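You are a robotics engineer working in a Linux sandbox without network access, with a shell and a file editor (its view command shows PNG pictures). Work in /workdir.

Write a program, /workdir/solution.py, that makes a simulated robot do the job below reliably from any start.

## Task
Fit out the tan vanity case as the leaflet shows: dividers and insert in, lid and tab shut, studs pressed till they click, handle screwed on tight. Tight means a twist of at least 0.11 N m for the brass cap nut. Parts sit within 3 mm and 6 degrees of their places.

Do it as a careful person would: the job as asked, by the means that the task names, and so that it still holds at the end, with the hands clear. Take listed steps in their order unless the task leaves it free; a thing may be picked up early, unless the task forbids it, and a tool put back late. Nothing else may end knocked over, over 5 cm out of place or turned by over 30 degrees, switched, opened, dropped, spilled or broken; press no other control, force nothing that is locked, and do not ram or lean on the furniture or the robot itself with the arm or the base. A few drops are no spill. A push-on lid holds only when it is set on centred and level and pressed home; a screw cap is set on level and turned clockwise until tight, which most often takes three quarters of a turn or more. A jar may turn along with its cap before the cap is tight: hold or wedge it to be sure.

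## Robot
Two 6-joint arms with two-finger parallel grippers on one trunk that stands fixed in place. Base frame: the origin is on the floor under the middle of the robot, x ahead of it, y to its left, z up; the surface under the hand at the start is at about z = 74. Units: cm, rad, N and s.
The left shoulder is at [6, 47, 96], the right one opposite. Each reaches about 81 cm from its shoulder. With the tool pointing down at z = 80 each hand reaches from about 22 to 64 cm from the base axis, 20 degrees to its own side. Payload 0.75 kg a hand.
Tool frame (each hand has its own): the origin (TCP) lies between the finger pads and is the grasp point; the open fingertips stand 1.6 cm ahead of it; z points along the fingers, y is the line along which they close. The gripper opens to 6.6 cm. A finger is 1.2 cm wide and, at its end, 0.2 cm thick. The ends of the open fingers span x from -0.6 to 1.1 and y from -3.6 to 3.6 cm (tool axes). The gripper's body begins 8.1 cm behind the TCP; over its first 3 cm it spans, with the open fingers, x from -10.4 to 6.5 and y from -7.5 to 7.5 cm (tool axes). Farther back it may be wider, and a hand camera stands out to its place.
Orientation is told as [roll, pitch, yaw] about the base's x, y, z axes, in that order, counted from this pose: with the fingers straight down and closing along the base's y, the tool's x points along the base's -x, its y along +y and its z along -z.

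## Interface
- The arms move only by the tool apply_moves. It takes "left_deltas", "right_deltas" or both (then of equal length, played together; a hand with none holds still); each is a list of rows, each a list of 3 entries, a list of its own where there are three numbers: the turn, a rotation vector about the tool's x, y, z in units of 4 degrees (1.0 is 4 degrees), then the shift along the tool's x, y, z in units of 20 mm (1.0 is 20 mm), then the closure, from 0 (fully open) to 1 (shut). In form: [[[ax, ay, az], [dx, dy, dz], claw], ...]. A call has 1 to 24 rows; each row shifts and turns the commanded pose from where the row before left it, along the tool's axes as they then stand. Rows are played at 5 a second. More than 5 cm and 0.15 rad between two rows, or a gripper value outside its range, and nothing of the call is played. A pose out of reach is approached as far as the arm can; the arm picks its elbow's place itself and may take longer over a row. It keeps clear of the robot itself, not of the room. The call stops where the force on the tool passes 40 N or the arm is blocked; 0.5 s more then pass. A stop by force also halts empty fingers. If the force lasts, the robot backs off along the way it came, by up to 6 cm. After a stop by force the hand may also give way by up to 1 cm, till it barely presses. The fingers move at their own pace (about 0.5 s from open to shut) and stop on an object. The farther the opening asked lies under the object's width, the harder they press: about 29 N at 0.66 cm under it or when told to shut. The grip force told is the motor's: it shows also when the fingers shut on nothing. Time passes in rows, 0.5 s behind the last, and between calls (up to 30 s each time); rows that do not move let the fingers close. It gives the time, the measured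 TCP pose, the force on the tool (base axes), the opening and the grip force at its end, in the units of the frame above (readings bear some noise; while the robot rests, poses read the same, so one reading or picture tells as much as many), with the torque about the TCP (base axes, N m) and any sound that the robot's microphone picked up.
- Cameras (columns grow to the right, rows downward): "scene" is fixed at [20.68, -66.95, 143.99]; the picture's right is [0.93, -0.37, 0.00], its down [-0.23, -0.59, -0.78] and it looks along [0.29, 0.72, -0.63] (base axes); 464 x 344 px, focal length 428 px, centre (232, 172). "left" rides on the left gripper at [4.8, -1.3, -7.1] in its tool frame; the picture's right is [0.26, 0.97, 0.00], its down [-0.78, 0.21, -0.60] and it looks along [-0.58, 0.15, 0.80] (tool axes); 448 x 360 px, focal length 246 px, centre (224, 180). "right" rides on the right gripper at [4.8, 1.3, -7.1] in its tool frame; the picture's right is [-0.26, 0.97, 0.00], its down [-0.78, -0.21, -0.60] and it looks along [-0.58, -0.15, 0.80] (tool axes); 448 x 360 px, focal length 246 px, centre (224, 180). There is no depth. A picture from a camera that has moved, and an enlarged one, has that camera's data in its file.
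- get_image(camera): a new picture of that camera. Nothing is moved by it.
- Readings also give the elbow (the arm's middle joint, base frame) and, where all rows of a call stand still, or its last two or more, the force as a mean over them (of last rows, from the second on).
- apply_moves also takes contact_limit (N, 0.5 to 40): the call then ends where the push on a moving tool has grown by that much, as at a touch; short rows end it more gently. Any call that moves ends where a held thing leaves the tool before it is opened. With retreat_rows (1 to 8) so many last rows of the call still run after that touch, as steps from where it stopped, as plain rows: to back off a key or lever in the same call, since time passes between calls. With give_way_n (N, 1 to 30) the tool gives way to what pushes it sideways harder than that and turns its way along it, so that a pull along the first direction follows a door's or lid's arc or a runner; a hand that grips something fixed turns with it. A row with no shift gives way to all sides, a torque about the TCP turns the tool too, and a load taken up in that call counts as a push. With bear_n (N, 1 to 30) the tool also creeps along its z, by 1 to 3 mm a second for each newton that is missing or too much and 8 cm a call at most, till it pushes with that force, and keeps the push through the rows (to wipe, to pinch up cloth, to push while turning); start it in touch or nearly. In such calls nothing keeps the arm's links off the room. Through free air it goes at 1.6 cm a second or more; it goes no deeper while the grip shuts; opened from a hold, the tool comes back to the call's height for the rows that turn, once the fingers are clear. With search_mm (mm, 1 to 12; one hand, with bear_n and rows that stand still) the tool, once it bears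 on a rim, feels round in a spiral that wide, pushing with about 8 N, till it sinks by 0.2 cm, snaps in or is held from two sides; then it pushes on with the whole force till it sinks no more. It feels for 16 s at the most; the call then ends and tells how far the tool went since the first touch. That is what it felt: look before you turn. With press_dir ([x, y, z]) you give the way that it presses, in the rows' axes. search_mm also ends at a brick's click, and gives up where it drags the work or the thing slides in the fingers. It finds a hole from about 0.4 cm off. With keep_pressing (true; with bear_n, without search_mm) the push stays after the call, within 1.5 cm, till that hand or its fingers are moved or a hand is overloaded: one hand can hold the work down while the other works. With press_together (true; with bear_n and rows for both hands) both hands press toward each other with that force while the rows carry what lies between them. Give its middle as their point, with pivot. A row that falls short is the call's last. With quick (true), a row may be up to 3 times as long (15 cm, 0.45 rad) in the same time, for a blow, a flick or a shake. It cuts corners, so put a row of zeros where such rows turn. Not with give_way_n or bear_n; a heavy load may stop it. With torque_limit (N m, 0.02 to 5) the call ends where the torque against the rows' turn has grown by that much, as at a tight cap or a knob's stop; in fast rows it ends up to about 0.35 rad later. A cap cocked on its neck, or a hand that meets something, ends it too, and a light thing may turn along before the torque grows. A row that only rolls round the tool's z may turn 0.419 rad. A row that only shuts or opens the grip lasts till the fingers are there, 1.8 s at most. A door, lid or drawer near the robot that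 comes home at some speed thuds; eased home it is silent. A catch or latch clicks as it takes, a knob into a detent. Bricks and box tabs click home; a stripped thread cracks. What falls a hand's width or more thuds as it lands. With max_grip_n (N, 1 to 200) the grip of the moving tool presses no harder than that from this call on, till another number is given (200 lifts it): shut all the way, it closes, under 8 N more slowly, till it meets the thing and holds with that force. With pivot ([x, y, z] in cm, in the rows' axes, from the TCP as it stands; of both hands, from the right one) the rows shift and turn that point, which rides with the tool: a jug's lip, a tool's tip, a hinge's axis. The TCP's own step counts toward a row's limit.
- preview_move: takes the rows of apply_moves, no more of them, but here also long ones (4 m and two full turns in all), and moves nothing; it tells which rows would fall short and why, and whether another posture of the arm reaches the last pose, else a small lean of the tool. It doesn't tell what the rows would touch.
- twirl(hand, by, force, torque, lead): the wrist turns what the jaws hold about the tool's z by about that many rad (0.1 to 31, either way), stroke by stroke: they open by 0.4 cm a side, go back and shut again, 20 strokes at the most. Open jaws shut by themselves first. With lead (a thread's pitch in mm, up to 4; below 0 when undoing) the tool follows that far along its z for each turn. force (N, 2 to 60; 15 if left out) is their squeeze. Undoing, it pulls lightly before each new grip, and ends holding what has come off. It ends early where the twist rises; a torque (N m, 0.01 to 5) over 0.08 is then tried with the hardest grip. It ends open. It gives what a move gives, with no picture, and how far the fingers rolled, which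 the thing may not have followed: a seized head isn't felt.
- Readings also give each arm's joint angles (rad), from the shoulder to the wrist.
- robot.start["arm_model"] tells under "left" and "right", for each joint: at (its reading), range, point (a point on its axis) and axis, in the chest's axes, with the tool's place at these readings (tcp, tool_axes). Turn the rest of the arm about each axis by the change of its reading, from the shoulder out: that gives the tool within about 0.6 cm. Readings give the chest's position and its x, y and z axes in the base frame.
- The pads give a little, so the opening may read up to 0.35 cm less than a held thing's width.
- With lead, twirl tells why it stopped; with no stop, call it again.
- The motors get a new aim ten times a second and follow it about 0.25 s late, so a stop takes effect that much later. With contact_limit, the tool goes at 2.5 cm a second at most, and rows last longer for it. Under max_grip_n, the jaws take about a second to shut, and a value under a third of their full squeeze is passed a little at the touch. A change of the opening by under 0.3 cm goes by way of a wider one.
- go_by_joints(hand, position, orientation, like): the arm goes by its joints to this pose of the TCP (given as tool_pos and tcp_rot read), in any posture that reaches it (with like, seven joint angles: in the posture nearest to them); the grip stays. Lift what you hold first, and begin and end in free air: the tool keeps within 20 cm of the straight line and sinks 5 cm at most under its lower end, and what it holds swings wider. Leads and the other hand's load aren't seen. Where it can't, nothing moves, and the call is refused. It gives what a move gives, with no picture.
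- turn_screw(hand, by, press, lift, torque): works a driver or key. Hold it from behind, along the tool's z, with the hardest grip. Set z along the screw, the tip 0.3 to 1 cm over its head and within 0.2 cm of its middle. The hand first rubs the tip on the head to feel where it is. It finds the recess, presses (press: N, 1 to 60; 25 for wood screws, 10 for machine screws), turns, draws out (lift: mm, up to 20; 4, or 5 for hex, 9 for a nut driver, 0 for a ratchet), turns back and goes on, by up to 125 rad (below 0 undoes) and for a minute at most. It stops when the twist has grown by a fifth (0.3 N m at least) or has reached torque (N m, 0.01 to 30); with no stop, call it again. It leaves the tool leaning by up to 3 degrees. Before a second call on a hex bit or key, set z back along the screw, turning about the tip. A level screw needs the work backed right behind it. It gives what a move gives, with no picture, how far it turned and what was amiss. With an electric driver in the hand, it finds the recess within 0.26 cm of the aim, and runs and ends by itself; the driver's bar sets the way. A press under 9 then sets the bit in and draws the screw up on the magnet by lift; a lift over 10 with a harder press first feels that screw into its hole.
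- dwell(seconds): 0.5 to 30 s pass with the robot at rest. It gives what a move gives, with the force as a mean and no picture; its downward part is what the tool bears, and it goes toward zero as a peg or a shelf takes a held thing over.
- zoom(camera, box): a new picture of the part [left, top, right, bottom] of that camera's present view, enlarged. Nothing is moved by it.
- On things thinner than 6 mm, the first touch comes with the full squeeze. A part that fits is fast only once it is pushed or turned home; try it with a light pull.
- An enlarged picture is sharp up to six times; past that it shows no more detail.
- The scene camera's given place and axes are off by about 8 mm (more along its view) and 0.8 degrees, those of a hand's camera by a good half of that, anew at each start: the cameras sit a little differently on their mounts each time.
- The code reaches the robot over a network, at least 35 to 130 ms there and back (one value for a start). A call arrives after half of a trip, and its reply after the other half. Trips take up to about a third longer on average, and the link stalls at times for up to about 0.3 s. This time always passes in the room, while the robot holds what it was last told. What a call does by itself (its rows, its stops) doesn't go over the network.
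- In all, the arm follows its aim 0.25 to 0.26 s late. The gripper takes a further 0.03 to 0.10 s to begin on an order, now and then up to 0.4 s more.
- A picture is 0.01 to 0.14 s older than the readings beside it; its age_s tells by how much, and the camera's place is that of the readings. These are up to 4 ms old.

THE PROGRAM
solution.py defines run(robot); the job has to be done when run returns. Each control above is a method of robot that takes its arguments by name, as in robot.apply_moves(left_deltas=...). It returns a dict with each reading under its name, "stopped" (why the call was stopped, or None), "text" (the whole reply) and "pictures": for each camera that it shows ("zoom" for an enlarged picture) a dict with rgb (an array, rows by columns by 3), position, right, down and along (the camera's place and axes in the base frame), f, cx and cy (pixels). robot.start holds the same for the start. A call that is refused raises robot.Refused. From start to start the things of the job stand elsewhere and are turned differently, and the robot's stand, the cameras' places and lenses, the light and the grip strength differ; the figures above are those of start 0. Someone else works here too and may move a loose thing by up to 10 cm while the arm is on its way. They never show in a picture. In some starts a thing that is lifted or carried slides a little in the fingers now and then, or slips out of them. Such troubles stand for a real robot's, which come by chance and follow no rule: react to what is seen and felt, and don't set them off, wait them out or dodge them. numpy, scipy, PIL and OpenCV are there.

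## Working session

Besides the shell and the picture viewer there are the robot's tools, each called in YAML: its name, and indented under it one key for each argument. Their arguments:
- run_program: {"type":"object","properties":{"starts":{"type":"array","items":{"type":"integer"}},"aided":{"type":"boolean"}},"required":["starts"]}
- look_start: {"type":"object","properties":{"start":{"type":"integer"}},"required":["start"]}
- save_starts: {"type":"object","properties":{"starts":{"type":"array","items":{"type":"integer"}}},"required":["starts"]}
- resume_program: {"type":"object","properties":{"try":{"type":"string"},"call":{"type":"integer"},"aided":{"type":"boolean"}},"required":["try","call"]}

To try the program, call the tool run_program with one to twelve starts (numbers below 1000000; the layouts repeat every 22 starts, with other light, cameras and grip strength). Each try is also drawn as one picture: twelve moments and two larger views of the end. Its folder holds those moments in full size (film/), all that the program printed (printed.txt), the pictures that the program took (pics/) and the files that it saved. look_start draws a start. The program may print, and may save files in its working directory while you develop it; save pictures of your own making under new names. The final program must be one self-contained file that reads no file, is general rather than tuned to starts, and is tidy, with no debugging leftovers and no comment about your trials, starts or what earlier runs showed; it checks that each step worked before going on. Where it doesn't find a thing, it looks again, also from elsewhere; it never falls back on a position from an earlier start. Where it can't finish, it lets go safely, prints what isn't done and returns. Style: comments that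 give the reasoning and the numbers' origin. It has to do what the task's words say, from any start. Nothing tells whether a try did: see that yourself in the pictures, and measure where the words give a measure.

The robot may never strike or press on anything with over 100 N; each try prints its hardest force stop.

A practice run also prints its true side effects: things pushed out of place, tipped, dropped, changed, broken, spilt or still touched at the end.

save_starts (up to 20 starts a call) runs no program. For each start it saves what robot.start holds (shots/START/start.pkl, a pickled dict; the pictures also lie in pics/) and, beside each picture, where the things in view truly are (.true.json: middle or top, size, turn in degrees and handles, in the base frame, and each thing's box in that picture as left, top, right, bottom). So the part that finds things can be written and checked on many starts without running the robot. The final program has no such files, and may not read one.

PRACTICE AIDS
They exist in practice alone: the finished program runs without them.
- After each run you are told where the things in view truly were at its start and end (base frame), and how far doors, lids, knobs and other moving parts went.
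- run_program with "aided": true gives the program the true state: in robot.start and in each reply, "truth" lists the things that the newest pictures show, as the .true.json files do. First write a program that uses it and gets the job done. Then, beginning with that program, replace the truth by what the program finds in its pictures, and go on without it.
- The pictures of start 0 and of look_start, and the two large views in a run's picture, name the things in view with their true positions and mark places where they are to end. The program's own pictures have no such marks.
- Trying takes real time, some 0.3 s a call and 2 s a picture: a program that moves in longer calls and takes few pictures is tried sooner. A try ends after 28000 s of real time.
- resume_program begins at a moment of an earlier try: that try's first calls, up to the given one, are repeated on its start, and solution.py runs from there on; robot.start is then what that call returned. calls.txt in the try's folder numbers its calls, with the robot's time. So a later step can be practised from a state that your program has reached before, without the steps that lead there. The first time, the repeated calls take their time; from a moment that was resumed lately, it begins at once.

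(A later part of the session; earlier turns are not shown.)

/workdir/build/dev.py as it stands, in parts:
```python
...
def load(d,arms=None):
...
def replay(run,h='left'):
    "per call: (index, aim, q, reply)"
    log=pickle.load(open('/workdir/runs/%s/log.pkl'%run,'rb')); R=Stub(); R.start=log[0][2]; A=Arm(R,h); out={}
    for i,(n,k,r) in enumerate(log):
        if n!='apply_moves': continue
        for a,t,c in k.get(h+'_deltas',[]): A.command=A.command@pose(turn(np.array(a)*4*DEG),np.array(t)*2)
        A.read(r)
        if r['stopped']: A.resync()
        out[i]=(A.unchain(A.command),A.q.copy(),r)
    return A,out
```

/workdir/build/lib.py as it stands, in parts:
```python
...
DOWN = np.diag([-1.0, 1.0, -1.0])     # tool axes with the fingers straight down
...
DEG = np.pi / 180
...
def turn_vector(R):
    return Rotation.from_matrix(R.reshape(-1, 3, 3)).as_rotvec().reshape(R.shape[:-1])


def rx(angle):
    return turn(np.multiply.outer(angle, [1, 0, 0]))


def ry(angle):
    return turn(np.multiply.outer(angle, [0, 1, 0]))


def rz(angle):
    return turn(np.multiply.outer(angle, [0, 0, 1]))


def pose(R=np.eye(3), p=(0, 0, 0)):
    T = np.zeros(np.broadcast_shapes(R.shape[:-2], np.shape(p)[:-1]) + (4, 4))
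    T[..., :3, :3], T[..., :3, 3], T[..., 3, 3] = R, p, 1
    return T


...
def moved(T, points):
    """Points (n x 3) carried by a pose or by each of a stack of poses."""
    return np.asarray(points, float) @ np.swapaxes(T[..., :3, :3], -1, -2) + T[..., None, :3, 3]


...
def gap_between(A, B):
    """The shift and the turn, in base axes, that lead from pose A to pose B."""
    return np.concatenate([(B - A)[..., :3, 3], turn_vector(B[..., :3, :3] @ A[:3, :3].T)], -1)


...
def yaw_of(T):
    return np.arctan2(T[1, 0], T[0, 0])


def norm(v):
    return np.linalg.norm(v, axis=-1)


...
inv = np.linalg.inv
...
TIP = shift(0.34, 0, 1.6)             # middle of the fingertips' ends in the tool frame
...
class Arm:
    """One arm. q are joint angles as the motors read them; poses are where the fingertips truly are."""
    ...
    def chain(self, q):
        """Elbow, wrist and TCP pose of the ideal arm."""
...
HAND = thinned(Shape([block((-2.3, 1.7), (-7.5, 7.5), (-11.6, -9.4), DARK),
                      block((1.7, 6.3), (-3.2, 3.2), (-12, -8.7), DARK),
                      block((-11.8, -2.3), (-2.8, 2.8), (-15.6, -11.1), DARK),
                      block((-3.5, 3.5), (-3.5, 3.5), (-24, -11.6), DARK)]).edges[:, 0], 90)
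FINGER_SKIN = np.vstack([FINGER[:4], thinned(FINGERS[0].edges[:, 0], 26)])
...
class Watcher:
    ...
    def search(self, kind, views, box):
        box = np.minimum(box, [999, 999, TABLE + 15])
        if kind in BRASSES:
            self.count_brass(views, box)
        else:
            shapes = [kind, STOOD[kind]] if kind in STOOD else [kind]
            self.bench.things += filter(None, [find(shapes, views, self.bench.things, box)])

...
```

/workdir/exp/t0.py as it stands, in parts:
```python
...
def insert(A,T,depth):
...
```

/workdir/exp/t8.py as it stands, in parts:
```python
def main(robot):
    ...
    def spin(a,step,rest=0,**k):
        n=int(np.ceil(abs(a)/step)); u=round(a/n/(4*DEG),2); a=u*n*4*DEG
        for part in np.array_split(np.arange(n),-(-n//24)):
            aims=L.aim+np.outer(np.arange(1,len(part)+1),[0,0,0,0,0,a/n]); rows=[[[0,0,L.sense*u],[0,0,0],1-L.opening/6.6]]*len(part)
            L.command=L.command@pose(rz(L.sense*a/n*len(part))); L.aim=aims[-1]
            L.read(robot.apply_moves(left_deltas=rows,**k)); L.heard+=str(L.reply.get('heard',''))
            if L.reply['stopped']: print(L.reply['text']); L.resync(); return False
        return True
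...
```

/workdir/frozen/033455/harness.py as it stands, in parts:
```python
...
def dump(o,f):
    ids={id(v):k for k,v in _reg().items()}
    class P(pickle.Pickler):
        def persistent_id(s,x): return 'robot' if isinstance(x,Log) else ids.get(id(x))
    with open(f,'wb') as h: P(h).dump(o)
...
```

```bash
cd /workdir/build; grep -h '!! stopped' ../runs/029_start6/out.txt | cut -c1-400 | sort -u -k10 | head -5; python - <<'E'
from dev import *
for run,lo,hi in (('029_start6',150,300),('029_start10',150,330),('029_start3',440,500),('029_start5',595,660)):
    A,o=replay(run); log=pickle.load(open('/workdir/runs/%s/log.pkl'%run,'rb'))
    print(run); k=0
    for i in range(lo,hi):
        if i not in o or 'left_deltas' not in log[i][1]: continue
        aim,q,r=o[i]
        if r['stopped']: print(i,'STOP', r['text'][:600] if run=='029_start6' and i<185 else ''); k=0
        elif log[i+1][0]!='apply_moves' and len(log[i][1]['left_deltas'])>6:
            k+=1
            if k<4 or k%4==0: print(i,'aim-q',np.round((aim-q)*1e3),'pose',gap_between(A.chain(q)[2],A.chain(aim)[2])*[10,10,10,1e3,1e3,1e3])
E
```

```text
#189 323s !! stopped in row 10 (left hand): the force on the tool passed its limit at 40 N (the readings are from after the stop); the commanded pose is now the measured one 
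#182 311s !! stopped in row 5 (left hand): the force on the tool passed its limit at 41 N (the readings are from after the stop); the commanded pose is now the measured one 
#607 862s !! stopped in row 4 (left hand): the force on the tool passed its limit at 47 N (the readings are from after the stop); the commanded pose is now the measured one 
#506 763s !! stopped in row 2 (left hand): the force on the tool passed its limit at 49 N (the readings are from after the stop); the commanded pose is now the measured one 
#894 1311s !! stopped in row 9 (left hand): the held thing left the tool; the commanded pose is now the measured one 
029_start6
157 aim-q [ -3. -19.   9.   7.  -8. -11.] pose [ -0.69   0.42   5.34 -12.71 -13.39  -5.34]
160 aim-q [ 2.  2. -6.  6. -1. -4.] pose [ 0.11 -2.97  0.73 -7.53 -1.03 -5.65]
162 aim-q [ -1. -13.   8.  11.  -3.   7.] pose [ -1.99  -0.7    2.66 -11.91  -0.93  13.4 ]
164 aim-q [ -0. -14.   2.  11.   2.  -4.] pose [ -1.92   0.05   3.68 -12.75   6.4    2.57]
182 STOP time: 311.2
left_tool_pos: [45.53, 17.81, 86.26]
left_tcp_rot: [0.1, -0.032, -2.168]
left_force: [-0.4, 0.3, 4.6]
left_torque: [-0.09, 0.29, -0.11]
left_opening: 1.33
left_finger_force: 27.4
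left_joint angles: [0.625, 0.52, 0.0, 1.497, 0.033, 1.025, -1.559]
left_elbow: [22.31, 35.31, 119.11]
right_tool_pos: [30.0, -40.22, 103.58]
right_tcp_rot: [0.014, -0.005, 0.0]
right_force: [-0.7, 0.5, -0.3]
right_torque: [-0.01, 0.0, 0.01]
right_opening: 6.6
right_finger_force: 0.1
right_joint angles: [0.265, -0.365, 0.0, 2.023, 0.012, 1.475, 0.264]
right_elbow: [1.0, -48.31, 126.09]
left joints allow a t
187 aim-q [-33.  46.  21. -28.   6. -41.] pose [  0.7   24.38 -28.22  63.92  43.01 -22.2 ]
189 STOP 
195 aim-q [-22.  46.  28. -31.  -4. -28.] pose [ -2.3   21.04 -29.81  63.06  40.27 -19.78]
197 STOP 
199 aim-q [ 1. 10. -4.  4. -1. -5.] pose [-0.26 -0.73 -2.55  2.04  4.8  -1.67]
210 aim-q [ 3.  9. -8. -2. -5.  2.] pose [ 1.5  -3.3  -0.78 -2.5  -4.64 -1.93]
212 aim-q [  4.  12. -19.   0.   3.  -6.] pose [  3.67  -1.79   0.4   -0.56  -7.2  -10.9 ]
216 aim-q [ -1. -15.  -3.   1.  -5.  -2.] pose [ -0.29   0.98   7.12 -18.89 -12.8   -1.59]
239 aim-q [-1. -7.  1.  1.  0. -8.] pose [-0.24  0.19  2.14  0.62 -6.69 -6.19]
255 aim-q [ 5.  4. -3. -3. -8.  4.] pose [ 0.77 -2.94 -0.99 -1.78 -7.64 -2.95]
280 aim-q [ -5. -40.  70.  57. -69.  29.] pose [ -8.21  -0.08   2.3  -53.55  36.57  58.05]
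029_start10
152 aim-q [-1.  9. -1.  1. -4. -2.] pose [ 1.44 -0.24 -2.98  0.34  3.39 -0.7 ]
154 aim-q [  4.   1.   0.  -7. -11.   9.] pose [ 1.7  -1.07 -0.57  4.44 -8.73  2.96]
156 aim-q [  1. -14.  28.  -6. -17.  -7.] pose [-0.94  0.62 -0.65  3.91 -3.56 -6.98]
159 aim-q [-2. -7. 25. -4. -6.  3.] pose [-4.81  2.67 -3.1   7.03 11.34  3.59]
182 STOP 
187 aim-q [ 3. 25. -7.  3.  7.  2.] pose [-2.41 -0.86 -9.78  9.4  22.99  0.18]
193 aim-q [  5.  17. -25.   2.  19.  -1.] pose [ 0.12 -3.44 -1.36  6.55  7.73  1.51]
197 aim-q [-0. 23.  3.  6. -3.  3.] pose [ -2.98   1.18 -12.18  10.53  20.87   4.21]
204 aim-q [  2.   9.  -1.   7.   3. -13.] pose [-1.54  0.01 -3.9   7.6  12.24 -4.2 ]
232 aim-q [ -3. -13.  -8.  17.  12. -19.] pose [-1.29 -0.84  5.75 -8.53  9.6  -4.22]
240 aim-q [ -5.  14. -16.  13.  10. -11.] pose [ 1.78 -1.84 -0.75 -6.35 13.55 -2.3 ]
256 aim-q [  3.  12. -14.   7.   0.  -4.] pose [ 1.03 -4.3  -1.93 -6.51  2.3  -4.  ]
267 STOP 
270 aim-q [ 1. 14. -5. -0. -9.  9.] pose [ 0.95 -1.71 -6.18 -0.79 -2.73  2.77]
274 aim-q [ -6.  26.  -2.   1. -10.  -0.] pose [  0.61   2.32 -11.86   6.24  13.08   4.68]
277 STOP 
279 aim-q [  2.   9.   2.  17.  -2. -16.] pose [-3.58  0.12 -3.71  1.69 14.62 -4.83]
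288 aim-q [  3.  18. -21.  -1.  11.  -6.] pose [  2.11  -1.96  -2.39   2.2    5.79 -10.67]
290 aim-q [ -9.  -4.  -2.  10.  -7. -12.] pose [ 1.13  0.2   1.31 -9.74  2.42 -3.92]
292 aim-q [ -9.  16. -21.   3.   7.  -8.] pose [ 3.95 -0.14 -0.9   1.06  6.68  5.36]
301 STOP 
303 aim-q [-0. 15. -2.  5. -6.  5.] pose [ 0.16 -1.66 -7.78  3.19  6.45  1.85]
305 aim-q [-10.   3.   4.  17. -20. -20.] pose [ 0.38 -0.27 -2.4  -7.51  8.89 -7.16]
314 aim-q [ -5. -12.   8.  10.  -2.  -4.] pose [ -0.94   1.7    2.82 -10.16   4.     1.27]
316 aim-q [-1. 20. -7.  2.  0. -4.] pose [ 1.63 -0.56 -8.4   4.38 12.54 -2.76]
029_start3
480 aim-q [  4.   4. -16.  12.  -5.  -7.] pose [ -1.37  -7.1    2.8  -18.74   2.15  -4.79]
482 aim-q [-1. -7.  5. 18. -5. -9.] pose [ -1.05  -2.23   3.65 -17.23   6.96   0.99]
484 aim-q [  6. -36.   7.   7. -10.   9.] pose [ -2.24  -7.25  18.39 -38.5   -8.94   4.58]
494 aim-q [ -3.   2.  14.   3. -19.  -6.] pose [-0.74  0.99 -4.32 -3.35 -2.45 -1.44]
029_start5
602 STOP 
640 aim-q [ -7. -13.   5.  15.  -8. -33.] pose [  1.16   1.46   5.27  -5.87 -16.27 -15.91]
642 aim-q [ -8. -15.   8.   8.  -3. -20.] pose [ -1.15   2.46   2.84  -9.41  -3.85 -12.02]
644 aim-q [  0.  26. -34.  -1.  18. -11.] pose [  3.03  -0.01  -3.34  -2.25   2.81 -18.71]
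646 aim-q [  4. -16. -13.  -6.   2.  -8.] pose [  1.41  -1.43  11.87  -1.89 -30.07 -12.23]
654 aim-q [  5. -56.  55.  12. -28. -14.] pose [ -5.29  -0.88  15.78 -31.46  -3.17 -13.7 ]
```

```bash
cd /workdir/build; python - <<'E'
from dev import *
import collections,re
C=collections.Counter(); ex={}
for run in ('029_start6','029_start10','029_start3','029_start5'):
    log=pickle.load(open('/workdir/runs/%s/log.pkl'%run,'rb'))
    for i,(n,k,r) in enumerate(log):
        if n!='apply_moves': continue
        for l in r['text'].split('\n'):
            if re.match(r'(time|left_|right_|chest)',l): continue
            key=re.sub(r'-?[\d.]+','#',l)[:150]; C[key]+=1; ex.setdefault(key,[]).append((run[-7:],i))
for k,v in C.most_common(): print(v,k,ex[k][:6] if v<200 else '')
run='029_start6'; A,o=replay(run); log=pickle.load(open('/workdir/runs/%s/log.pkl'%run,'rb'))
for i in range(254,282):
    if i in o:
        aim,q,r=o[i]; print(i,len(log[i][1].get('left_deltas',[])),'aim-q',np.round((aim-q)*1e3),r['left_force'],r['left_opening'])
E
```

```text
3447 left joints allow a turn about the tool's z of: [#, #] 
3094 stops so far: #, the hardest at # N 
287 right joints allow a turn about the tool's z of: [#, #] 
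18 stopped in row # (left hand): the force on the tool passed its limit at # N (the readings are from after the stop); the commanded pose is now the meas [('_start6', 182), ('_start6', 189), ('_start6', 197), ('_start6', 302), ('_start6', 506), ('_start6', 607)]
9 heard: snap [('_start6', 266), ('_start6', 473), ('_start3', 258), ('_start3', 287), ('_start3', 321), ('_start3', 324)]
5 heard: click [('_start6', 235), ('start10', 182), ('start10', 312), ('_start3', 229), ('_start5', 245)]
5 stopped in row # (left hand): the torque grew by the amount asked; the commanded pose is now the measured one [('_start6', 785), ('_start3', 693), ('_start3', 834), ('_start5', 602), ('_start5', 718)]
4 heard: thud [('_start6', 224), ('start10', 301), ('_start3', 217), ('_start3', 868)]
3 left hand out of reach, approached as far as the arm can: row # (row #: the arm would meet the robot's body; short by # cm and # rad) [('_start6', 277), ('_start6', 1016), ('_start6', 1054)]
2 stopped in row # (left hand): the held thing left the tool; the commanded pose is now the measured one [('_start6', 894), ('start10', 301)]
1 heard: click, click [('start10', 256)]
1 heard: pop [('_start3', 323)]
1 stopped in row # (right hand): the held thing left the tool; the commanded pose is now the measured one [('_start3', 454)]
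254 4 aim-q [  3. -21.  -4.   4.   3.  -0.] [0.7, -1.3, -5.1] 1.26
255 16 aim-q [ 5.  4. -3. -3. -8.  4.] [-8.8, 4.7, 0.8] 1.26
258 4 aim-q [ 5.  7. -1. -6.  0.  3.] [-4.6, 3.2, 0.7] 1.26
259 2 aim-q [ -0. -16.   0.  -4.  -6.  -1.] [-1.4, 0.5, -1.6] 1.26
260 2 aim-q [ 3. -9. -2. -4. -7.  3.] [0.1, 1.0, -0.8] 1.26
261 2 aim-q [  4. -10.  -2.  -1.  -6.   3.] [-0.4, 0.4, -0.9] 1.26
262 2 aim-q [  3. -10.   2.  -0.  -9.   2.] [3.2, -1.7, -0.6] 1.26
263 2 aim-q [  3. -10.   1.  -2.  -2.   1.] [4.1, -3.0, -0.1] 1.26
264 2 aim-q [  3. -10.   1.  -3.  -5.   1.] [3.0, -3.0, 0.3] 1.26
265 5 aim-q [ 3. 11.  0. -2. -4.  0.] [-2.8, 1.5, 2.6] 1.26
266 4 aim-q [ 0. 33. 26. 11.  7. -2.] [6.1, -3.7, 17.2] 1.29
267 4 aim-q [  1. -11.   3.  -4.  -7.   2.] [-0.2, -0.3, 0.5] 1.26
268 1 aim-q [  1. -10.   4.  -2.  -7.   3.] [-5.0, 2.2, -3.0] 1.26
269 1 aim-q [  1. -10.   4.  -2.  -7.   3.] [1.2, -1.5, 0.1] 2.28
270 5 aim-q [  8. -26.  -4.  -2.  -5.  -1.] [1.3, -0.1, -3.8] 2.28
271 4 aim-q [  8. -26.  13. -10. -14.   6.] [9.8, -6.1, -1.3] 6.6
273 17 aim-q [ -0. -22.   6.   4.  -7.  -5.] [7.5, -2.9, -2.3] 6.6
275 14 aim-q [ 5.  2. -5.  8. -0. -0.] [-4.7, 8.1, 0.8] 6.6
277 18 aim-q [ 38. -39.  46. -14. -46. 113.] [4.9, -6.2, -2.0] 6.56
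279 14 aim-q [  1. -26.  47.  38. -51.  53.] [-2.6, 7.8, 1.3] 5.64
280 13 aim-q [ -5. -40.  70.  57. -69.  29.] [-3.0, 8.6, 1.7] 5.64
```

```bash
cd /workdir/build; python - <<'E'
from dev import *
run='029_start6'; log=pickle.load(open('/workdir/runs/%s/log.pkl'%run,'rb')); A,o=replay(run)
for i in (277,1016,1054):
    r=log[i][2]; print([l for l in r['text'].split('\n') if 'out of' in l], len(log[i][1]['left_deltas']), [k for k in r if not k.startswith(('left','right'))])
    q=o[i][1]; e,w,T=A.chain(q); P=moved(T@TIP,HAND); print('tcp',T[:3,3],'wrist',w,'min x pt',P[P[:,0].argmin()], 'prev', [o[j][2]['left_tool_pos'] for j in (i-2,i-1) if j in o])
E
```

```text
["left hand out of reach, approached as far as the arm can: row 17 (row 17: the arm would meet the robot's body; short by 0.5 cm and 0.052 rad)"] 18 ['stopped', 'text', 'time', 'chest position', 'chest axes', 'stops so far', 'truth', 'pictures']
tcp [23.2   1.08 81.97] wrist [ 17.34   7.38 100.01] min x pt [11.97  8.31 99.79] prev [[26.2, -3.08, 82.39]]
["left hand out of reach, approached as far as the arm can: row 4 (row 4: the arm would meet the robot's body; short by 1.7 cm and 0.035 rad)"] 19 ['stopped', 'text', 'time', 'chest position', 'chest axes', 'stops so far', 'truth', 'pictures']
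tcp [17.85 44.31 95.82] wrist [  5.09  47.85 110.79] min x pt [  0.42  45.26 109.65] prev [[22.62, 36.12, 93.6]]
["left hand out of reach, approached as far as the arm can: row 1 (row 1: the arm would meet the robot's body; short by 4.5 cm and 0.14 rad)"] 14 ['stopped', 'text', 'time', 'chest position', 'chest axes', 'stops so far', 'truth', 'pictures']
tcp [17.72 44.36 95.54] wrist [  5.14  47.85 110.67] min x pt [  0.45  45.26 109.58] prev [[17.71, 44.36, 95.54]]
```

View /workdir/runs/029_start3/film.png

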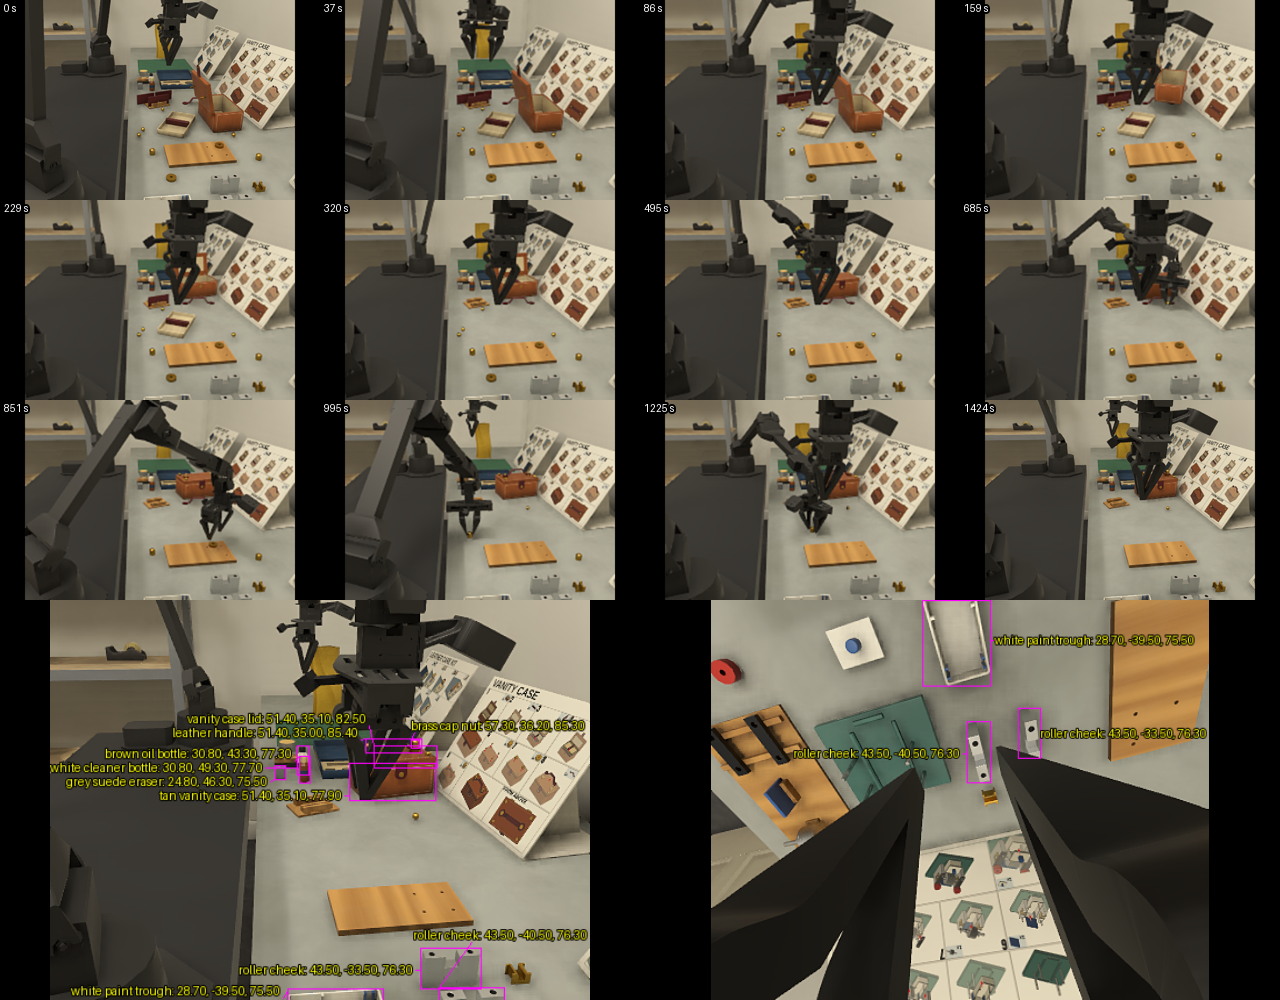

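```bash
cd /workdir; tools/dev "" >/dev/null; d=$(ls -dt frozen/* | head -1); cat > solution.py <<F
import sys,re,pickle
sys.path.insert(0,'/workdir/$d')
from lib import *
import lib
def run(robot):
    A=Arm(robot,'left'); T0=A.command; out=[]
    def TP(x,y,z,yaw=0,pit=0,rol=0): return pose(rz(yaw*DEG)@ry(pit*DEG)@rx(rol*DEG)@DOWN,[x,y,z])
    def probe(Ts):
        rows=[];c=T0
        for T in Ts:
            D=inv(c)@T; c=T; rows.append([(turn_vector(D[:3,:3])/4/DEG).tolist(),(D[:3,3]/2).tolist(),0])
        t=robot.preview_move(left_deltas=rows)['text']; out.append((Ts,t)); return t
    for y in (0,20):
      for yaw in (0,-90,-150):
        for z in (76,82,88,94):
            print(y,yaw,z,probe([TP(32,y,100,yaw)]+[TP(x,y,z,yaw) for x in np.arange(32,9.5,-1)])[:260])
      for x in (0,8):
        print('down',x,y,probe([TP(25,y,104,-90)]+[TP(x,y,z,-90) for z in np.arange(102,79.5,-1)])[:260])
    for yaw in (0,-90,150):
        for z in (78,88,98):
            print(47,yaw,z,probe([TP(36,47,100,yaw)]+[TP(x,47,z,yaw) for x in np.arange(36,13.5,-1)])[:260])
    pickle.dump(out,open('probe.pkl','wb'))
F
```

```text
(no output)
```

run_program:
  starts: [3]
  aided: true

```text
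start 3: the program ran to its end; ended at 2 s after 37 calls; force stops 0; side effects: none; picture: runs/030_start3/film.png
truly, at the start (base frame, cm): tan vanity case middle [54.0, 5.3, 77.9], turned 95.0 degrees; long divider middle [30.8, 26.4, 76.8], turned 19.0 degrees; short divider middle [32.2, 22.2, 76.8], turned 19.0 degrees; cream jewellery insert middle [37.5, 2.6, 75.3], turned -117.0 degrees; leather handle middle [50.4, 23.7, 75.5], turned -4.0 degrees; brass handle collar middle [48.2, -14.2, 75.3], turned -15.0 degrees; brass handle collar middle [31.1, -27.5, 74.3], turned -152.0 degrees; brass cap nut middle [26.9, -15.2, 75.0], turned 175.0 degrees; brass cap nut middle [58.3, -20.9, 75.0], turned 167.0 degrees; brass corner stud middle [24.6, -0.5, 74.8], turned 128.0 degrees; brass corner stud middle [23.0, -4.4, 74.8], turned -76.0 degrees; brass corner stud middle [33.4, 16.6, 74.8], turned -19.0 degrees; brass corner stud middle [55.5, -7.3, 74.8], turned 81.0 degrees; closing tab middle [44.8, 4.5, 94.7], turned to 85.0 degrees (shut 0.0, open 100.0); vanity case lid middle [46.5, 4.6, 87.1], turned to 102.0 degrees (shut 0.0, open 102.0); divider stand middle [31.5, 24.3, 75.0], turned -71.0 degrees
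truly, at the end (base frame, cm): tan vanity case middle [54.0, 5.3, 77.9], turned 95.0 degrees; long divider middle [30.8, 26.4, 76.8], turned 19.0 degrees; short divider middle [32.2, 22.2, 76.8], turned 19.0 degrees; cream jewellery insert middle [37.5, 2.6, 75.3], turned -117.0 degrees; leather handle middle [50.4, 23.7, 75.5], turned -4.0 degrees; brass handle collar middle [48.2, -14.2, 75.3], turned -15.0 degrees; brass handle collar middle [31.1, -27.5, 74.3], turned -152.0 degrees; brass cap nut middle [26.9, -15.2, 75.0], turned 175.0 degrees; brass cap nut middle [58.3, -20.9, 75.0], turned 167.0 degrees; brass corner stud middle [24.6, -0.5, 74.8], turned 128.0 degrees; brass corner stud middle [23.0, -4.4, 74.8], turned -76.0 degrees; brass corner stud middle [33.4, 16.6, 74.8], turned -19.0 degrees; brass corner stud middle [55.5, -7.3, 74.8], turned 81.0 degrees; closing tab middle [44.8, 4.5, 94.7], turned to 85.0 degrees (shut 0.0, open 100.0); vanity case lid middle [46.5, 4.6, 87.1], turned to 102.0 degrees (shut 0.0, open 102.0); divider stand middle [31.5, 24.3, 75.0], turned -71.0 degrees
truly, parts that move: closing tab turns from 0 (shut) to 100 (open) degrees: 85 at the start, 85 to 85 on the way, 85 at the end; vanity case lid turns from 0 (shut) to 102 (open) degrees: 102 at the start, 102 to 102 on the way, 102 at the end
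rt by 0.5 cm and 0.0 rad; no clear posture reaches the last pose from here)
20 -90 82 left hand would fall short: row 13, 14, 15, 16, 17, 18, 19, 20, 21, 22, 23, 24 (row 13: the arm would meet the robot's body; short by 1.2 cm and 0.0 rad; no clear posture reaches the last pose from here)
20 -90 88 every row is in reach
20 -90 94 every row is in reach
20 -150 76 left hand would fall short: row 12, 13, 14, 15, 16, 17, 18, 19, 20, 21, 22, 23, 24 (row 12: the arm would meet the robot's body; short by 0.8 cm and 0.0 rad; no clear posture reaches the last pose from here)
20 -150 82 left hand would fall short: row 14, 15, 16, 17, 18, 19, 20, 21, 22, 23, 24 (row 14: the arm would meet the robot's body; short by 0.9 cm and 0.0 rad; no clear posture reaches the last pose from here)
20 -150 88 every row is in reach
20 -150 94 every row is in reach
down 0 20 left hand would fall short: row 20, 21, 22, 23, 24 (row 20: the arm would meet the robot's body; short by 1.1 cm and 0.0 rad; no clear posture reaches the last pose from here)
down 8 20 left hand would fall short: row 20, 21, 22, 23, 24 (row 20: the arm would meet the robot's body; short by 1.1 cm and 0.0 rad; no clear posture reaches the last pose from here)
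47 0 78 left hand would fall short: row 16, 17, 18, 19, 20, 21, 22, 23, 24 (row 16: the arm would meet the robot's body; short by 1.0 cm and 0.0 rad; no clear posture reaches the last pose from here)
47 0 88 left hand would fall short: row 21, 22, 23, 24 (row 21: the arm would meet the robot's body; short by 0.9 cm and 0.0 rad; no clear posture reaches the last pose from here)
47 0 98 every row is in reach
47 -90 78 left hand would fall short: row 15, 16, 17, 18, 19, 20, 21, 22, 23, 24 (row 15: the arm would meet the robot's body; short by 1.2 cm and 0.0 rad; no clear posture reaches the last pose from here)
47 -90 88 left hand would fall short: row 18, 19, 20, 21, 22, 23, 24 (row 18: the arm would meet the robot's body; short by 0.8 cm and 0.0 rad; no clear posture reaches the last pose from here)
47 -90 98 every row is in reach
47 150 78 left hand would fall short: row 12, 13, 14, 15, 16, 17, 18, 19, 20, 21, 22, 23, 24 (row 12: the arm would meet the robot's body; short by 0.7 cm and 0.0 rad; no clear posture reaches the last pose from here)
47 150 88 left hand would fall short: row 20, 21, 22, 23, 24 (row 20: the arm would meet the robot's body; short by 1.2 cm and 0.0 rad; no clear posture reaches the last pose from here)
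47 150 98 every row is in reach
```

```bash
cd /workdir/build; python - <<'E'
from dev import *
import re
for Ts,t in pickle.load(open('/workdir/runs/030_start3/probe.pkl','rb')):
    m=re.search(r'\(row (\d+): ([^;]*)',t)
    yaw=yaw_of(Ts[1]@pose(DOWN))/DEG
    if not m: print(Ts[-1][:3,3],round(yaw),'ok'); continue
    T=Ts[int(m.group(1))-1]; f=FINGER_SKIN+[0,3.3,0]; P=moved(T@TIP,np.vstack([f,f*[1,-1,1],HAND]))
    low=P[P[:,2]<83.5]
    print(T[:3,3],round(yaw),m.group(2)[-22:],'| min x below 83.5:',low[:,0].min().round(1) if len(low) else None,' min dist to shoulder axis (z<103)',norm(P[P[:,2]<103][:,:2]-[6,47]).min().round(1))
E
```

```text
[19.  0. 76.] 0  meet the robot's body | min x below 83.5: 12.4  min dist to shoulder axis (z<103) 41.2
[18.  0. 82.] 0  meet the robot's body | min x below 83.5: 16.7  min dist to shoulder axis (z<103) 41.0
[10.  0. 88.] 0 ok
[10.  0. 94.] 0 ok
[23.  0. 76.] -90  meet the robot's body | min x below 83.5: 16.3  min dist to shoulder axis (z<103) 42.9
[21.  0. 82.] -90  meet the robot's body | min x below 83.5: 16.4  min dist to shoulder axis (z<103) 42.3
[10.  0. 88.] -90 ok
[10.  0. 94.] -90 ok
[22.  0. 76.] -150  meet the robot's body | min x below 83.5: 16.6  min dist to shoulder axis (z<103) 42.0
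[20.  0. 82.] -150  meet the robot's body | min x below 83.5: 16.7  min dist to shoulder axis (z<103) 41.4
[10.  0. 88.] -150 ok
[10.  0. 94.] -150 ok
[ 0.  0. 84.] -90  meet the robot's body | min x below 83.5: -3.7  min dist to shoulder axis (z<103) 40.5
[ 8.  0. 84.] -90  meet the robot's body | min x below 83.5: 4.3  min dist to shoulder axis (z<103) 40.4
[22. 20. 76.] 0  meet the robot's body | min x below 83.5: 15.4  min dist to shoulder axis (z<103) 24.2
[18. 20. 82.] 0  meet the robot's body | min x below 83.5: 16.7  min dist to shoulder axis (z<103) 22.1
[10. 20. 88.] 0 ok
[10. 20. 94.] 0 ok
[23. 20. 76.] -90  meet the robot's body | min x below 83.5: 16.3  min dist to shoulder axis (z<103) 24.8
[21. 20. 82.] -90  meet the robot's body | min x below 83.5: 16.4  min dist to shoulder axis (z<103) 23.7
[10. 20. 88.] -90 ok
[10. 20. 94.] -90 ok
[22. 20. 76.] -150  meet the robot's body | min x below 83.5: 16.6  min dist to shoulder axis (z<103) 23.9
[20. 20. 82.] -150  meet the robot's body | min x below 83.5: 16.7  min dist to shoulder axis (z<103) 22.9
[10. 20. 88.] -150 ok
[10. 20. 94.] -150 ok
[ 0. 20. 84.] -90  meet the robot's body | min x below 83.5: -3.7  min dist to shoulder axis (z<103) 20.6
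[ 8. 20. 84.] -90  meet the robot's body | min x below 83.5: 4.3  min dist to shoulder axis (z<103) 20.4
[22. 47. 78.] 0  meet the robot's body | min x below 83.5: 19.4  min dist to shoulder axis (z<103) 9.4
[17. 47. 88.] 0  meet the robot's body | min x below 83.5: None  min dist to shoulder axis (z<103) 4.4
[14. 47. 98.] 0 ok
[23. 47. 78.] -90  meet the robot's body | min x below 83.5: 16.7  min dist to shoulder axis (z<103) 9.5
[20. 47. 88.] -90  meet the robot's body | min x below 83.5: None  min dist to shoulder axis (z<103) 6.5
[14. 47. 98.] -90 ok
[26. 47. 78.] 150  meet the robot's body | min x below 83.5: 20.7  min dist to shoulder axis (z<103) 9.3
[18. 47. 88.] 150  meet the robot's body | min x below 83.5: None  min dist to shoulder axis (z<103) 3.2
[14. 47. 98.] 150 ok
```

```bash
cd /workdir; tools/o 029_start3 316 326| cut -c1-150;  tools/o 029_start3 368 400| cut -c1-150; tools/o 029_start3 440 470| cut -c1-150; tools/o 029_start3 830 896 | cut -c1-150; for r in 3 5; do grep -E 'peck|twists' runs/029_start$r/out.txt | cut -c1-110; done
```

```text
#319 530s dip 6 0.63 [-0.47 -0.17 -0.28 -0.34 0.1 0.01]
#320 532s peck -0.56 [-1.42 0.34 -5.56 0.01 1.11 -0.09] [-9.3, 3.2, 0.3]
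#321 533s !! snap
#321 533s press 5 -0.24 [6.8, -1.2, 20.0]
#323 535s !! pop
#324 537s !! snap
#368 612s grip 1.28
#373 620s hold [0.4 0.47] [0.81 -0.18 -5.16 0.03 -0.96 0] S[57.41 40.09 85.82] y-107.4 t2 (true [58.2 40.1 85.9] y-65.0 t4)
#373 620s case 0.48 [-0.96 -0.22 -0.06 0.02 0.03 -0.16] Ca[51.45 35.61 78.01] y12.1 t0 (true [52.2 35.6 77.9] y12.0 t0)
#380 627s dip 6 0.69 [0.25 -0.1 0 0.05 -0.59 0.15]
#381 629s peck -0.18 [-1.14 0.15 -1.81 0.24 0.69 -0.18] [-6.2, 1.5, 6.6]
#382 630s press 5 0.27 [8.0, -1.6, 23.8]
#383 631s press 9 0.20 [4.9, -0.4, 36.2]
#384 632s !! stopped in row 2 (left hand): the force on the tool passed its limit at 44 N
stud 4: the left arm was stopped: stopped in row 2 (left hand): the force on the tool passed its limit at 44 N
#387 634s hold [0.47 0.45] [-0.13 -0.09 -0.37 -0.03 -0.08 -0] S[57.62 39.79 85.79] y-108.3 t0 (true [58.4 39.8 85.9] y-65.0 t0)
#387 634s case 0.47 [0.03 0.19 0.13 0.04 0.02 -0.11] Ca[51.45 35.63 78.03] y12.0 t0 (true [52.2 35.6 77.9] y12.0 t0)
#395 642s dip 6 0.20 [0.47 -0.7 0.41 -0.15 -0.01 -0.04]
#396 644s peck -0.23 [0.58 -0.29 -2.3 -0.09 0.55 -0.08] [-9.7, 2.3, 2.9]
#397 645s press 5 0.28 [7.4, -0.8, 23.4]
#398 646s press 9 0.23 [3.0, -0.8, 36.0]
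#399 647s !! stopped in row 3 (left hand): the force on the tool passed its limit at 44 N
stud 4: the left arm was stopped: stopped in row 3 (left hand): the force on the tool passed its limit at 44 N
#442 703s confirm 0.66 C[47.56 -14.25 75.29] y-76.9 t1 (true [48.2 -14.2 75.3] y-15.0 t0)
#442 703s fetch inf False
#442 703s relay right 1.39 [34 -2 74] 0.00 0.00
#444 706s hover 0.51 [0.26 0.27 0.22 0.04 0.01 0.02] C[47.58 -14.22 75.31] y-76.8 t1 (true [48.2 -14.2 75.3] y-15.0 t0)
#451 713s settle 4 [0.55 0.96 0.57 0.6 -0.91 -0.18]
#452 714s grip 2.49
#454 718s !! stopped in row 8 (right hand): the held thing left the tool; the commanded pose is now the measured one 
collar 1: the right arm was stopped: stopped in row 8 (right hand): the held thing left the tool; the commanded pose is now the measured one
#458 726s confirm 0.66 C[30.46 -27.44 74.27] y159.3 t1 (true [31.1 -27.5 74.3] y-152.0 t0)
#458 726s fetch inf False
#458 726s relay right 1.67 [28 -4 74] 0.00 0.00
#460 730s hover 0.57 [-0.09 -0.3 0.04 -0.01 -0.08 0.01] C[30.45 -27.47 74.28] y159.3 t1 (true [31.1 -27.5 74.3] y-152.0 t0)
#467 737s settle 4 [2 0.15 4.32 5.6 -7.34 -0.04]
#468 738s grip 2.46
#832 1329s settle 1 [-0.27 0.42 0.32 -0.03 0.11 0.3]
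#834 1334s !! stopped in row 13 (left hand): the torque grew by the amount asked; the commanded pose is now the measured one 
#834 1334s stroke 37.84 1.65 [-0.04, 0.12, -0.1] [5.57 0.2 11.11]
#839 1339s settle 2 [0.49 0.06 0.54 -0.27 -0.49 -0.11]
#855 1353s settle 3 [0.21 -0.7 0.68 -0.03 0.29 0.19]
#864 1361s twists [0.21 0.28 0.26 0.29 0.28 0.34 0.47 0.21 0.29 0.37 0.31 0.34 0.38 0.37]
#868 1366s !! thud
#872 1373s case 0.32 [-3.97 -1 0.31 0.12 -0.02 -0.69] Ca[51.14 35.17 78.04] y10.9 t0 (true [51.4 35.1 77.9] y11.0 t0)
#877 1382s case 0.27 [-2.79 -0.83 0.8 0.01 -0.06 -0.61] Ca[51.26 35.2 78.09] y10.9 t0 (true [51.4 35.1 77.9] y11.0 t0)
#891 1412s case 0.47 [-0 -1.41 0.08 0.02 -0.01 -0.04] Ca[50.69 35.06 78.06] y10.9 t0 (true [51.4 35.1 77.9] y11.0 t0)
#895 1420s sits [0.37 0.37] [-0.66 -0.23 -0.22] 0.77 N[56.52 36.23 85.44] y-48.4 t1 (true [57.3 36.2 85.3] y141.0 t0)
#895 1420s ===== end cpu 94
#896 1424s end cpu 94
#257 441s peck -0.45 [-0.6 -0.03 -4.5 0.3 0.62 0.17] [-3.2, 0.6, 3.4]
#286 483s peck -0.33 [-0.4 0.45 -3.3 0.07 0.35 0.14] [-0.4, 0.1, 2.2]
#320 532s peck -0.56 [-1.42 0.34 -5.56 0.01 1.11 -0.09] [-9.3, 3.2, 0.3]
#381 629s peck -0.18 [-1.14 0.15 -1.81 0.24 0.69 -0.18] [-6.2, 1.5, 6.6]
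#396 644s peck -0.23 [0.58 -0.29 -2.3 -0.09 0.55 -0.08] [-9.7, 2.3, 2.9]
#411 658s peck -0.08 [-0.91 -0.33 -0.84 -0.16 0.71 0.05] [-0.8, -0.7, 5.6]
#424 671s peck -0.20 [-0.07 0.33 -1.99 0.07 0.26 -0.01] [-9.2, 2.0, 6.4]
#501 786s peck -0.96 [-1.68 0.57 -9.6 -0.02 1.16 -0.14] [-1.8, 0.4, 2.3]
#565 907s peck -1.32 [-2.29 1.39 -13.17 0.21 1.8 0.1] [-4.1, 1.3, 1.6]
#596 949s peck -1.10 [-2.24 0.21 -11.01 0.5 1.98 0.02] [-7.9, 2.3, 2.1]
#651 1041s peck -0.40 [-0.55 0.39 -4.07 0.63 1.24 -0.37] [-5.7, 2.0, 7.1]
#720 1147s twists [0.12 0.15 0.16 0.15 0.12 0.2 0.18 0.21 0.25 0.2 0.27 0.29 0.23 0.24]
#781 1243s peck -0.27 [-0.37 1.1 -2.7 0.11 0.58 0.14] [-7.5, 0.7, 4.0]
#864 1361s twists [0.21 0.28 0.26 0.29 0.28 0.34 0.47 0.21 0.29 0.37 0.31 0.34 0.38 0.37]
#267 489s peck -0.53 [-1.67 0.21 -5.31 0.63 0.66 -0.06] [-4.7, 1.6, 0.9]
#297 532s peck -0.39 [-0.01 -0.35 -3.92 -0.03 0.12 0.21] [-1.0, 0.4, 1.6]
#330 580s peck -0.32 [-0.65 0.28 -3.18 -0.01 0.78 -0.13] [-0.2, 1.9, 1.8]
#342 592s peck -0.46 [-0.8 0.59 -4.57 0.92 0.68 0.02] [-2.4, 1.5, 3.3]
#354 605s peck -0.44 [-0.71 1 -4.38 0.52 0.75 -0.29] [-4.6, 2.7, 4.9]
#388 662s peck -0.48 [-1.28 0.63 -4.79 0.61 0.58 -0.06] [-0.1, 1.4, 2.4]
#423 711s peck -0.61 [-0.8 -0.5 -6.16 0.81 0.79 -0.27] [-2.3, 0.9, 1.9]
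#456 770s peck -0.56 [-0.77 0.72 -5.61 0.69 0.59 0.11] [0.9, -1.8, 2.0]
#482 811s peck -0.80 [-1.27 0.78 -7.99 0.64 1.26 0.14] [-2.6, 2.7, 1.7]
#552 926s peck -0.26 [-0.69 -0.38 -2.57 0.51 0.31 0.12] [-5.4, 2.3, 6.7]
#633 1041s twists [0.14 0.21 0.24 0.22 0.24 0.2 0.28 0.18 0.23 0.29 0.28 0.32 0.29 0.29]
#671 1098s peck -0.22 [-0.42 0.38 -2.21 0.12 0.34 0.14] [-2.1, 2.0, 4.2]
#748 1226s twists [0.04 0.03 0.07 0.1 0.06 0.06 0.1 0.06 0.1 0.08 0.08 0.16 0.17 0.18]
```

```bash
cd /workdir; tools/o 029_start10 78 125 | cut -c1-150; cd build; python - <<'E'
from dev import *
def show(run,a,b,name):
    log=pickle.load(open('/workdir/runs/%s/log.pkl'%run,'rb'))
    for i in range(a,b):
        n,k,r=log[i]
        if n!='apply_moves': continue
        tp=np.array(r['left_tool_pos']); l=[t for t in r['truth'] if t['name'].endswith(name)]
        s=min(l,key=lambda t:norm(tp-t['centre'])) if l else {}
        print(i,tp,r['left_force'],r['left_torque'],r['left_opening'],s.get('centre'),s.get('yaw'),s.get('tilt'),r.get('heard') or '')
show('029_start10',96,110,'stud'); show('029_start3',855,870,'vanity case'); show('029_start5',738,752,'cap nut')
E
```

```text
#78 137s confirm 0.66 S[40.77 21.37 74.85] y84.2 t0 (true [40.6 21.9 74.8] y-164.0 t0)
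#78 137s relay left 1.79 [32 32 74] 0.00 20.00
#81 148s hover 0.66 [-0.27 -0.41 0.14 -0.04 0.02 0] S[40.74 21.33 74.87] y84.2 t0 (true [40.6 21.9 74.8] y-164.0 t0)
#88 155s settle 4 [0.26 0.84 0.32 -1.91 -1.02 0.2]
#89 156s grip 1.27
#92 160s hold [0.65 0.68] [-2.05 -0.02 -1.17 -0.02 -11.45 0] S[32.02 31.77 77.44] y-120.3 t12 (true [31.8 32.3 77.5] y-128.0 t1)
#95 165s settle 2 [-0.42 -1.37 -0.06 -1.61 -0.16 0.02]
#103 179s case 0.66 [-0.04 -0.04 0.69 -0.1 -0.31 -0.07] Ca[54.53 17.15 77.97] y7.2 t0 (true [54.3 18 77.9] y8.0 t0)
#105 183s hover 0.61 [0.19 0.22 -1.08 0.1 -0.21 -0.11] Ca[54.56 17.16 77.86] y7.1 t0 (true [54.3 18 77.9] y8.0 t0)
#109 188s settle 2 [0.65 0.41 0.11 -0.31 -0.4 -0.1]
#110 189s grip 0.47
#114 199s down [0.28 -0.01 0.38] [1.1, -1.0, -1.5]
#115 200s down [0.18 0.03 0.09] [0.0, 0.8, 1.0]
#123 213s case 0.58 [3.06 0.34 0.32 0.03 -0.18 0.19] Ca[46.24 22.03 77.89] y-11.2 t0 (true [46 22.8 77.9] y-10.0 t0)
#123 213s ===== 2 the long divider cpu 49
96 [32.22 31.04 76.47] [1.4, -3.0, -1.9] [-0.02, 0.04, 0.06] 1.27 [31.7, 32.3, 74.9] -128.0 9 
97 [32.29 31.08 76.5 ] [-0.6, 0.4, -2.5] [-0.18, 0.01, -0.11] 1.27 [31.8, 32.3, 74.9] -128.0 9 
98 [32.42 31.05 76.57] [-0.2, 1.0, -1.5] [-0.17, -0.01, -0.1] 2.27 [32.0, 32.5, 74.3] -130.0 0 
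99 [31.56 29.55 79.68] [0.6, 1.3, -4.4] [-0.15, -0.02, -0.11] 2.27 [32.0, 32.5, 74.3] -130.0 0 
100 [56.37 31.35 99.06] [-6.2, 1.7, -1.5] [0.06, 0.15, -0.09] 6.6 [32.0, 32.5, 74.3] -130.0 0 
102 [ 47.44  17.98 102.53] [6.8, -5.9, 1.4] [-0.02, 0.03, -0.05] 6.6 [55.6, 2.2, 74.8] -175.0 0 
104 [46.27 16.28 84.27] [-0.7, 0.5, 3.0] [0.15, 0.1, 0.02] 5.2 [32.0, 32.5, 74.3] -130.0 0 
106 [46.16 16.21 84.1 ] [0.7, -0.6, 1.9] [0.15, 0.13, 0.04] 2.7 [55.6, 2.2, 74.8] -175.0 0 
107 [46.32 16.84 81.51] [0.8, -1.3, 2.1] [0.11, 0.18, 0.03] 2.7 [55.6, 2.2, 74.8] -175.0 0 
108 [46.11 17.06 80.42] [3.6, -3.0, -0.9] [0.11, 0.02, 0.0] 2.7 [55.6, 2.2, 74.8] -175.0 0 
109 [46.26 16.97 80.77] [-4.9, 3.6, -1.0] [-0.12, -0.15, -0.05] 2.7 [55.6, 2.2, 74.8] -175.0 0 
855 [58.2  36.15 86.71] [2.6, -0.1, -1.4] [-0.08, 0.03, 0.03] 2.58 [51.6, 35.2, 77.9] 11.0 0 
856 [58.18 36.06 86.73] [3.0, -1.6, 0.6] [-0.1, 0.04, -0.03] 1.65 [51.9, 35.4, 77.9] 11.0 0 
857 [58.1  36.16 85.84] [12.4, -1.2, 25.6] [0.14, 0.22, 0.09] 1.59 [51.8, 35.4, 77.9] 11.0 0 
858 [58.09 36.15 85.83] [6.3, -1.0, 25.8] [0.32, -0.04, 0.21] 1.57 [51.8, 35.4, 77.9] 11.0 0 
859 [58.07 36.14 85.83] [-0.3, -0.6, 24.6] [0.42, -0.29, 0.29] 1.57 [51.8, 35.4, 77.9] 11.0 0 
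860 [58.05 36.12 85.83] [-0.4, -0.8, 24.8] [0.45, -0.3, 0.37] 1.57 [51.8, 35.4, 77.9] 11.0 0 
861 [58.02 36.12 85.81] [-5.7, 0.6, 22.1] [0.48, -0.36, 0.31] 1.57 [51.8, 35.4, 77.9] 11.0 0 
862 [58.01 36.11 85.81] [-0.8, -0.8, 24.7] [0.49, -0.36, 0.34] 1.57 [51.8, 35.4, 77.9] 11.0 0 
863 [57.98 36.09 85.81] [-4.6, 0.0, 23.8] [0.41, -0.45, 0.38] 1.57 [51.8, 35.4, 77.9] 11.0 0 
864 [57.98 36.11 85.84] [-5.3, -0.1, 23.8] [0.42, -0.42, 0.37] 1.57 [51.8, 35.4, 77.9] 11.0 0 
865 [57.94 36.06 85.93] [9.8, -2.8, 1.3] [0.22, 0.07, -0.09] 1.57 [51.8, 35.4, 77.9] 11.0 0 
866 [57.93 36.06 85.93] [9.4, -2.8, 1.4] [-0.05, 0.09, -0.04] 1.57 [51.8, 35.4, 77.9] 11.0 0 
867 [57.96 36.12 85.95] [4.9, -2.0, 0.4] [0.03, -0.08, -0.06] 2.61 [51.4, 35.3, 77.9] 11.0 0 
868 [57.89 35.92 89.6 ] [1.9, -0.5, -5.1] [-0.06, -0.13, 0.04] 2.58 [51.4, 35.1, 77.9] 11.0 0 thud
869 [57.71 38.91 93.95] [11.8, -1.7, 1.3] [0.06, 0.13, -0.03] 6.58 [51.4, 35.1, 77.9] 11.0 0 
738 [41.13 24.72 86.88] [4.2, -2.4, -0.9] [0.06, 0.07, 0.02] 2.57 [41.2, 24.2, 85.3] -29.0 0 
739 [41.01 24.64 86.8 ] [5.6, -3.6, 0.2] [0.06, 0.18, 0.04] 2.57 [41.2, 24.2, 85.3] -29.0 0 
740 [40.92 24.55 86.76] [4.5, -3.1, 0.7] [0.09, 0.0, -0.01] 1.68 [41.0, 24.3, 85.3] -29.0 0 
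741 [40.9  24.59 86.34] [6.0, -3.4, 22.5] [0.17, 0.05, -0.09] 1.72 [41.0, 24.3, 85.3] -29.0 0 
742 [40.91 24.6  86.31] [5.4, -4.0, 25.2] [0.14, -0.07, 0.06] 1.68 [41.0, 24.3, 85.3] -32.0 0 
743 [40.91 24.61 86.3 ] [6.9, -3.8, 23.8] [0.02, -0.21, 0.1] 1.68 [41.0, 24.3, 85.3] -35.0 0 
744 [40.9  24.61 86.3 ] [3.8, -3.2, 23.4] [-0.06, -0.29, 0.08] 1.68 [41.0, 24.3, 85.3] -39.0 0 
745 [40.9  24.61 86.29] [3.2, -2.8, 23.4] [-0.06, -0.28, 0.08] 1.68 [41.0, 24.3, 85.3] -43.0 0 
746 [40.89 24.62 86.29] [2.7, -2.5, 24.0] [-0.04, -0.29, 0.16] 1.68 [41.0, 24.3, 85.3] -47.0 0 
747 [40.89 24.62 86.29] [3.6, -3.5, 24.4] [0.04, -0.25, 0.17] 1.68 [41.0, 24.3, 85.3] -51.0 0 
748 [40.89 24.63 86.29] [4.6, -3.7, 24.0] [-0.05, -0.31, 0.18] 1.68 [41.0, 24.3, 85.3] -55.0 0 
749 [40.87 24.59 86.3 ] [1.8, -2.7, 0.7] [0.3, 0.04, -0.13] 1.68 [41.0, 24.3, 85.3] -55.0 0 
750 [40.87 24.59 86.3 ] [2.2, -1.4, -0.5] [0.2, 0.09, -0.11] 1.68 [41.0, 24.3, 85.3] -55.0 0 
751 [40.88 24.58 86.37] [1.7, -0.7, -1.8] [0.04, -0.02, -0.03] 2.67 [41.3, 24.0, 85.3] -54.0 0 
```

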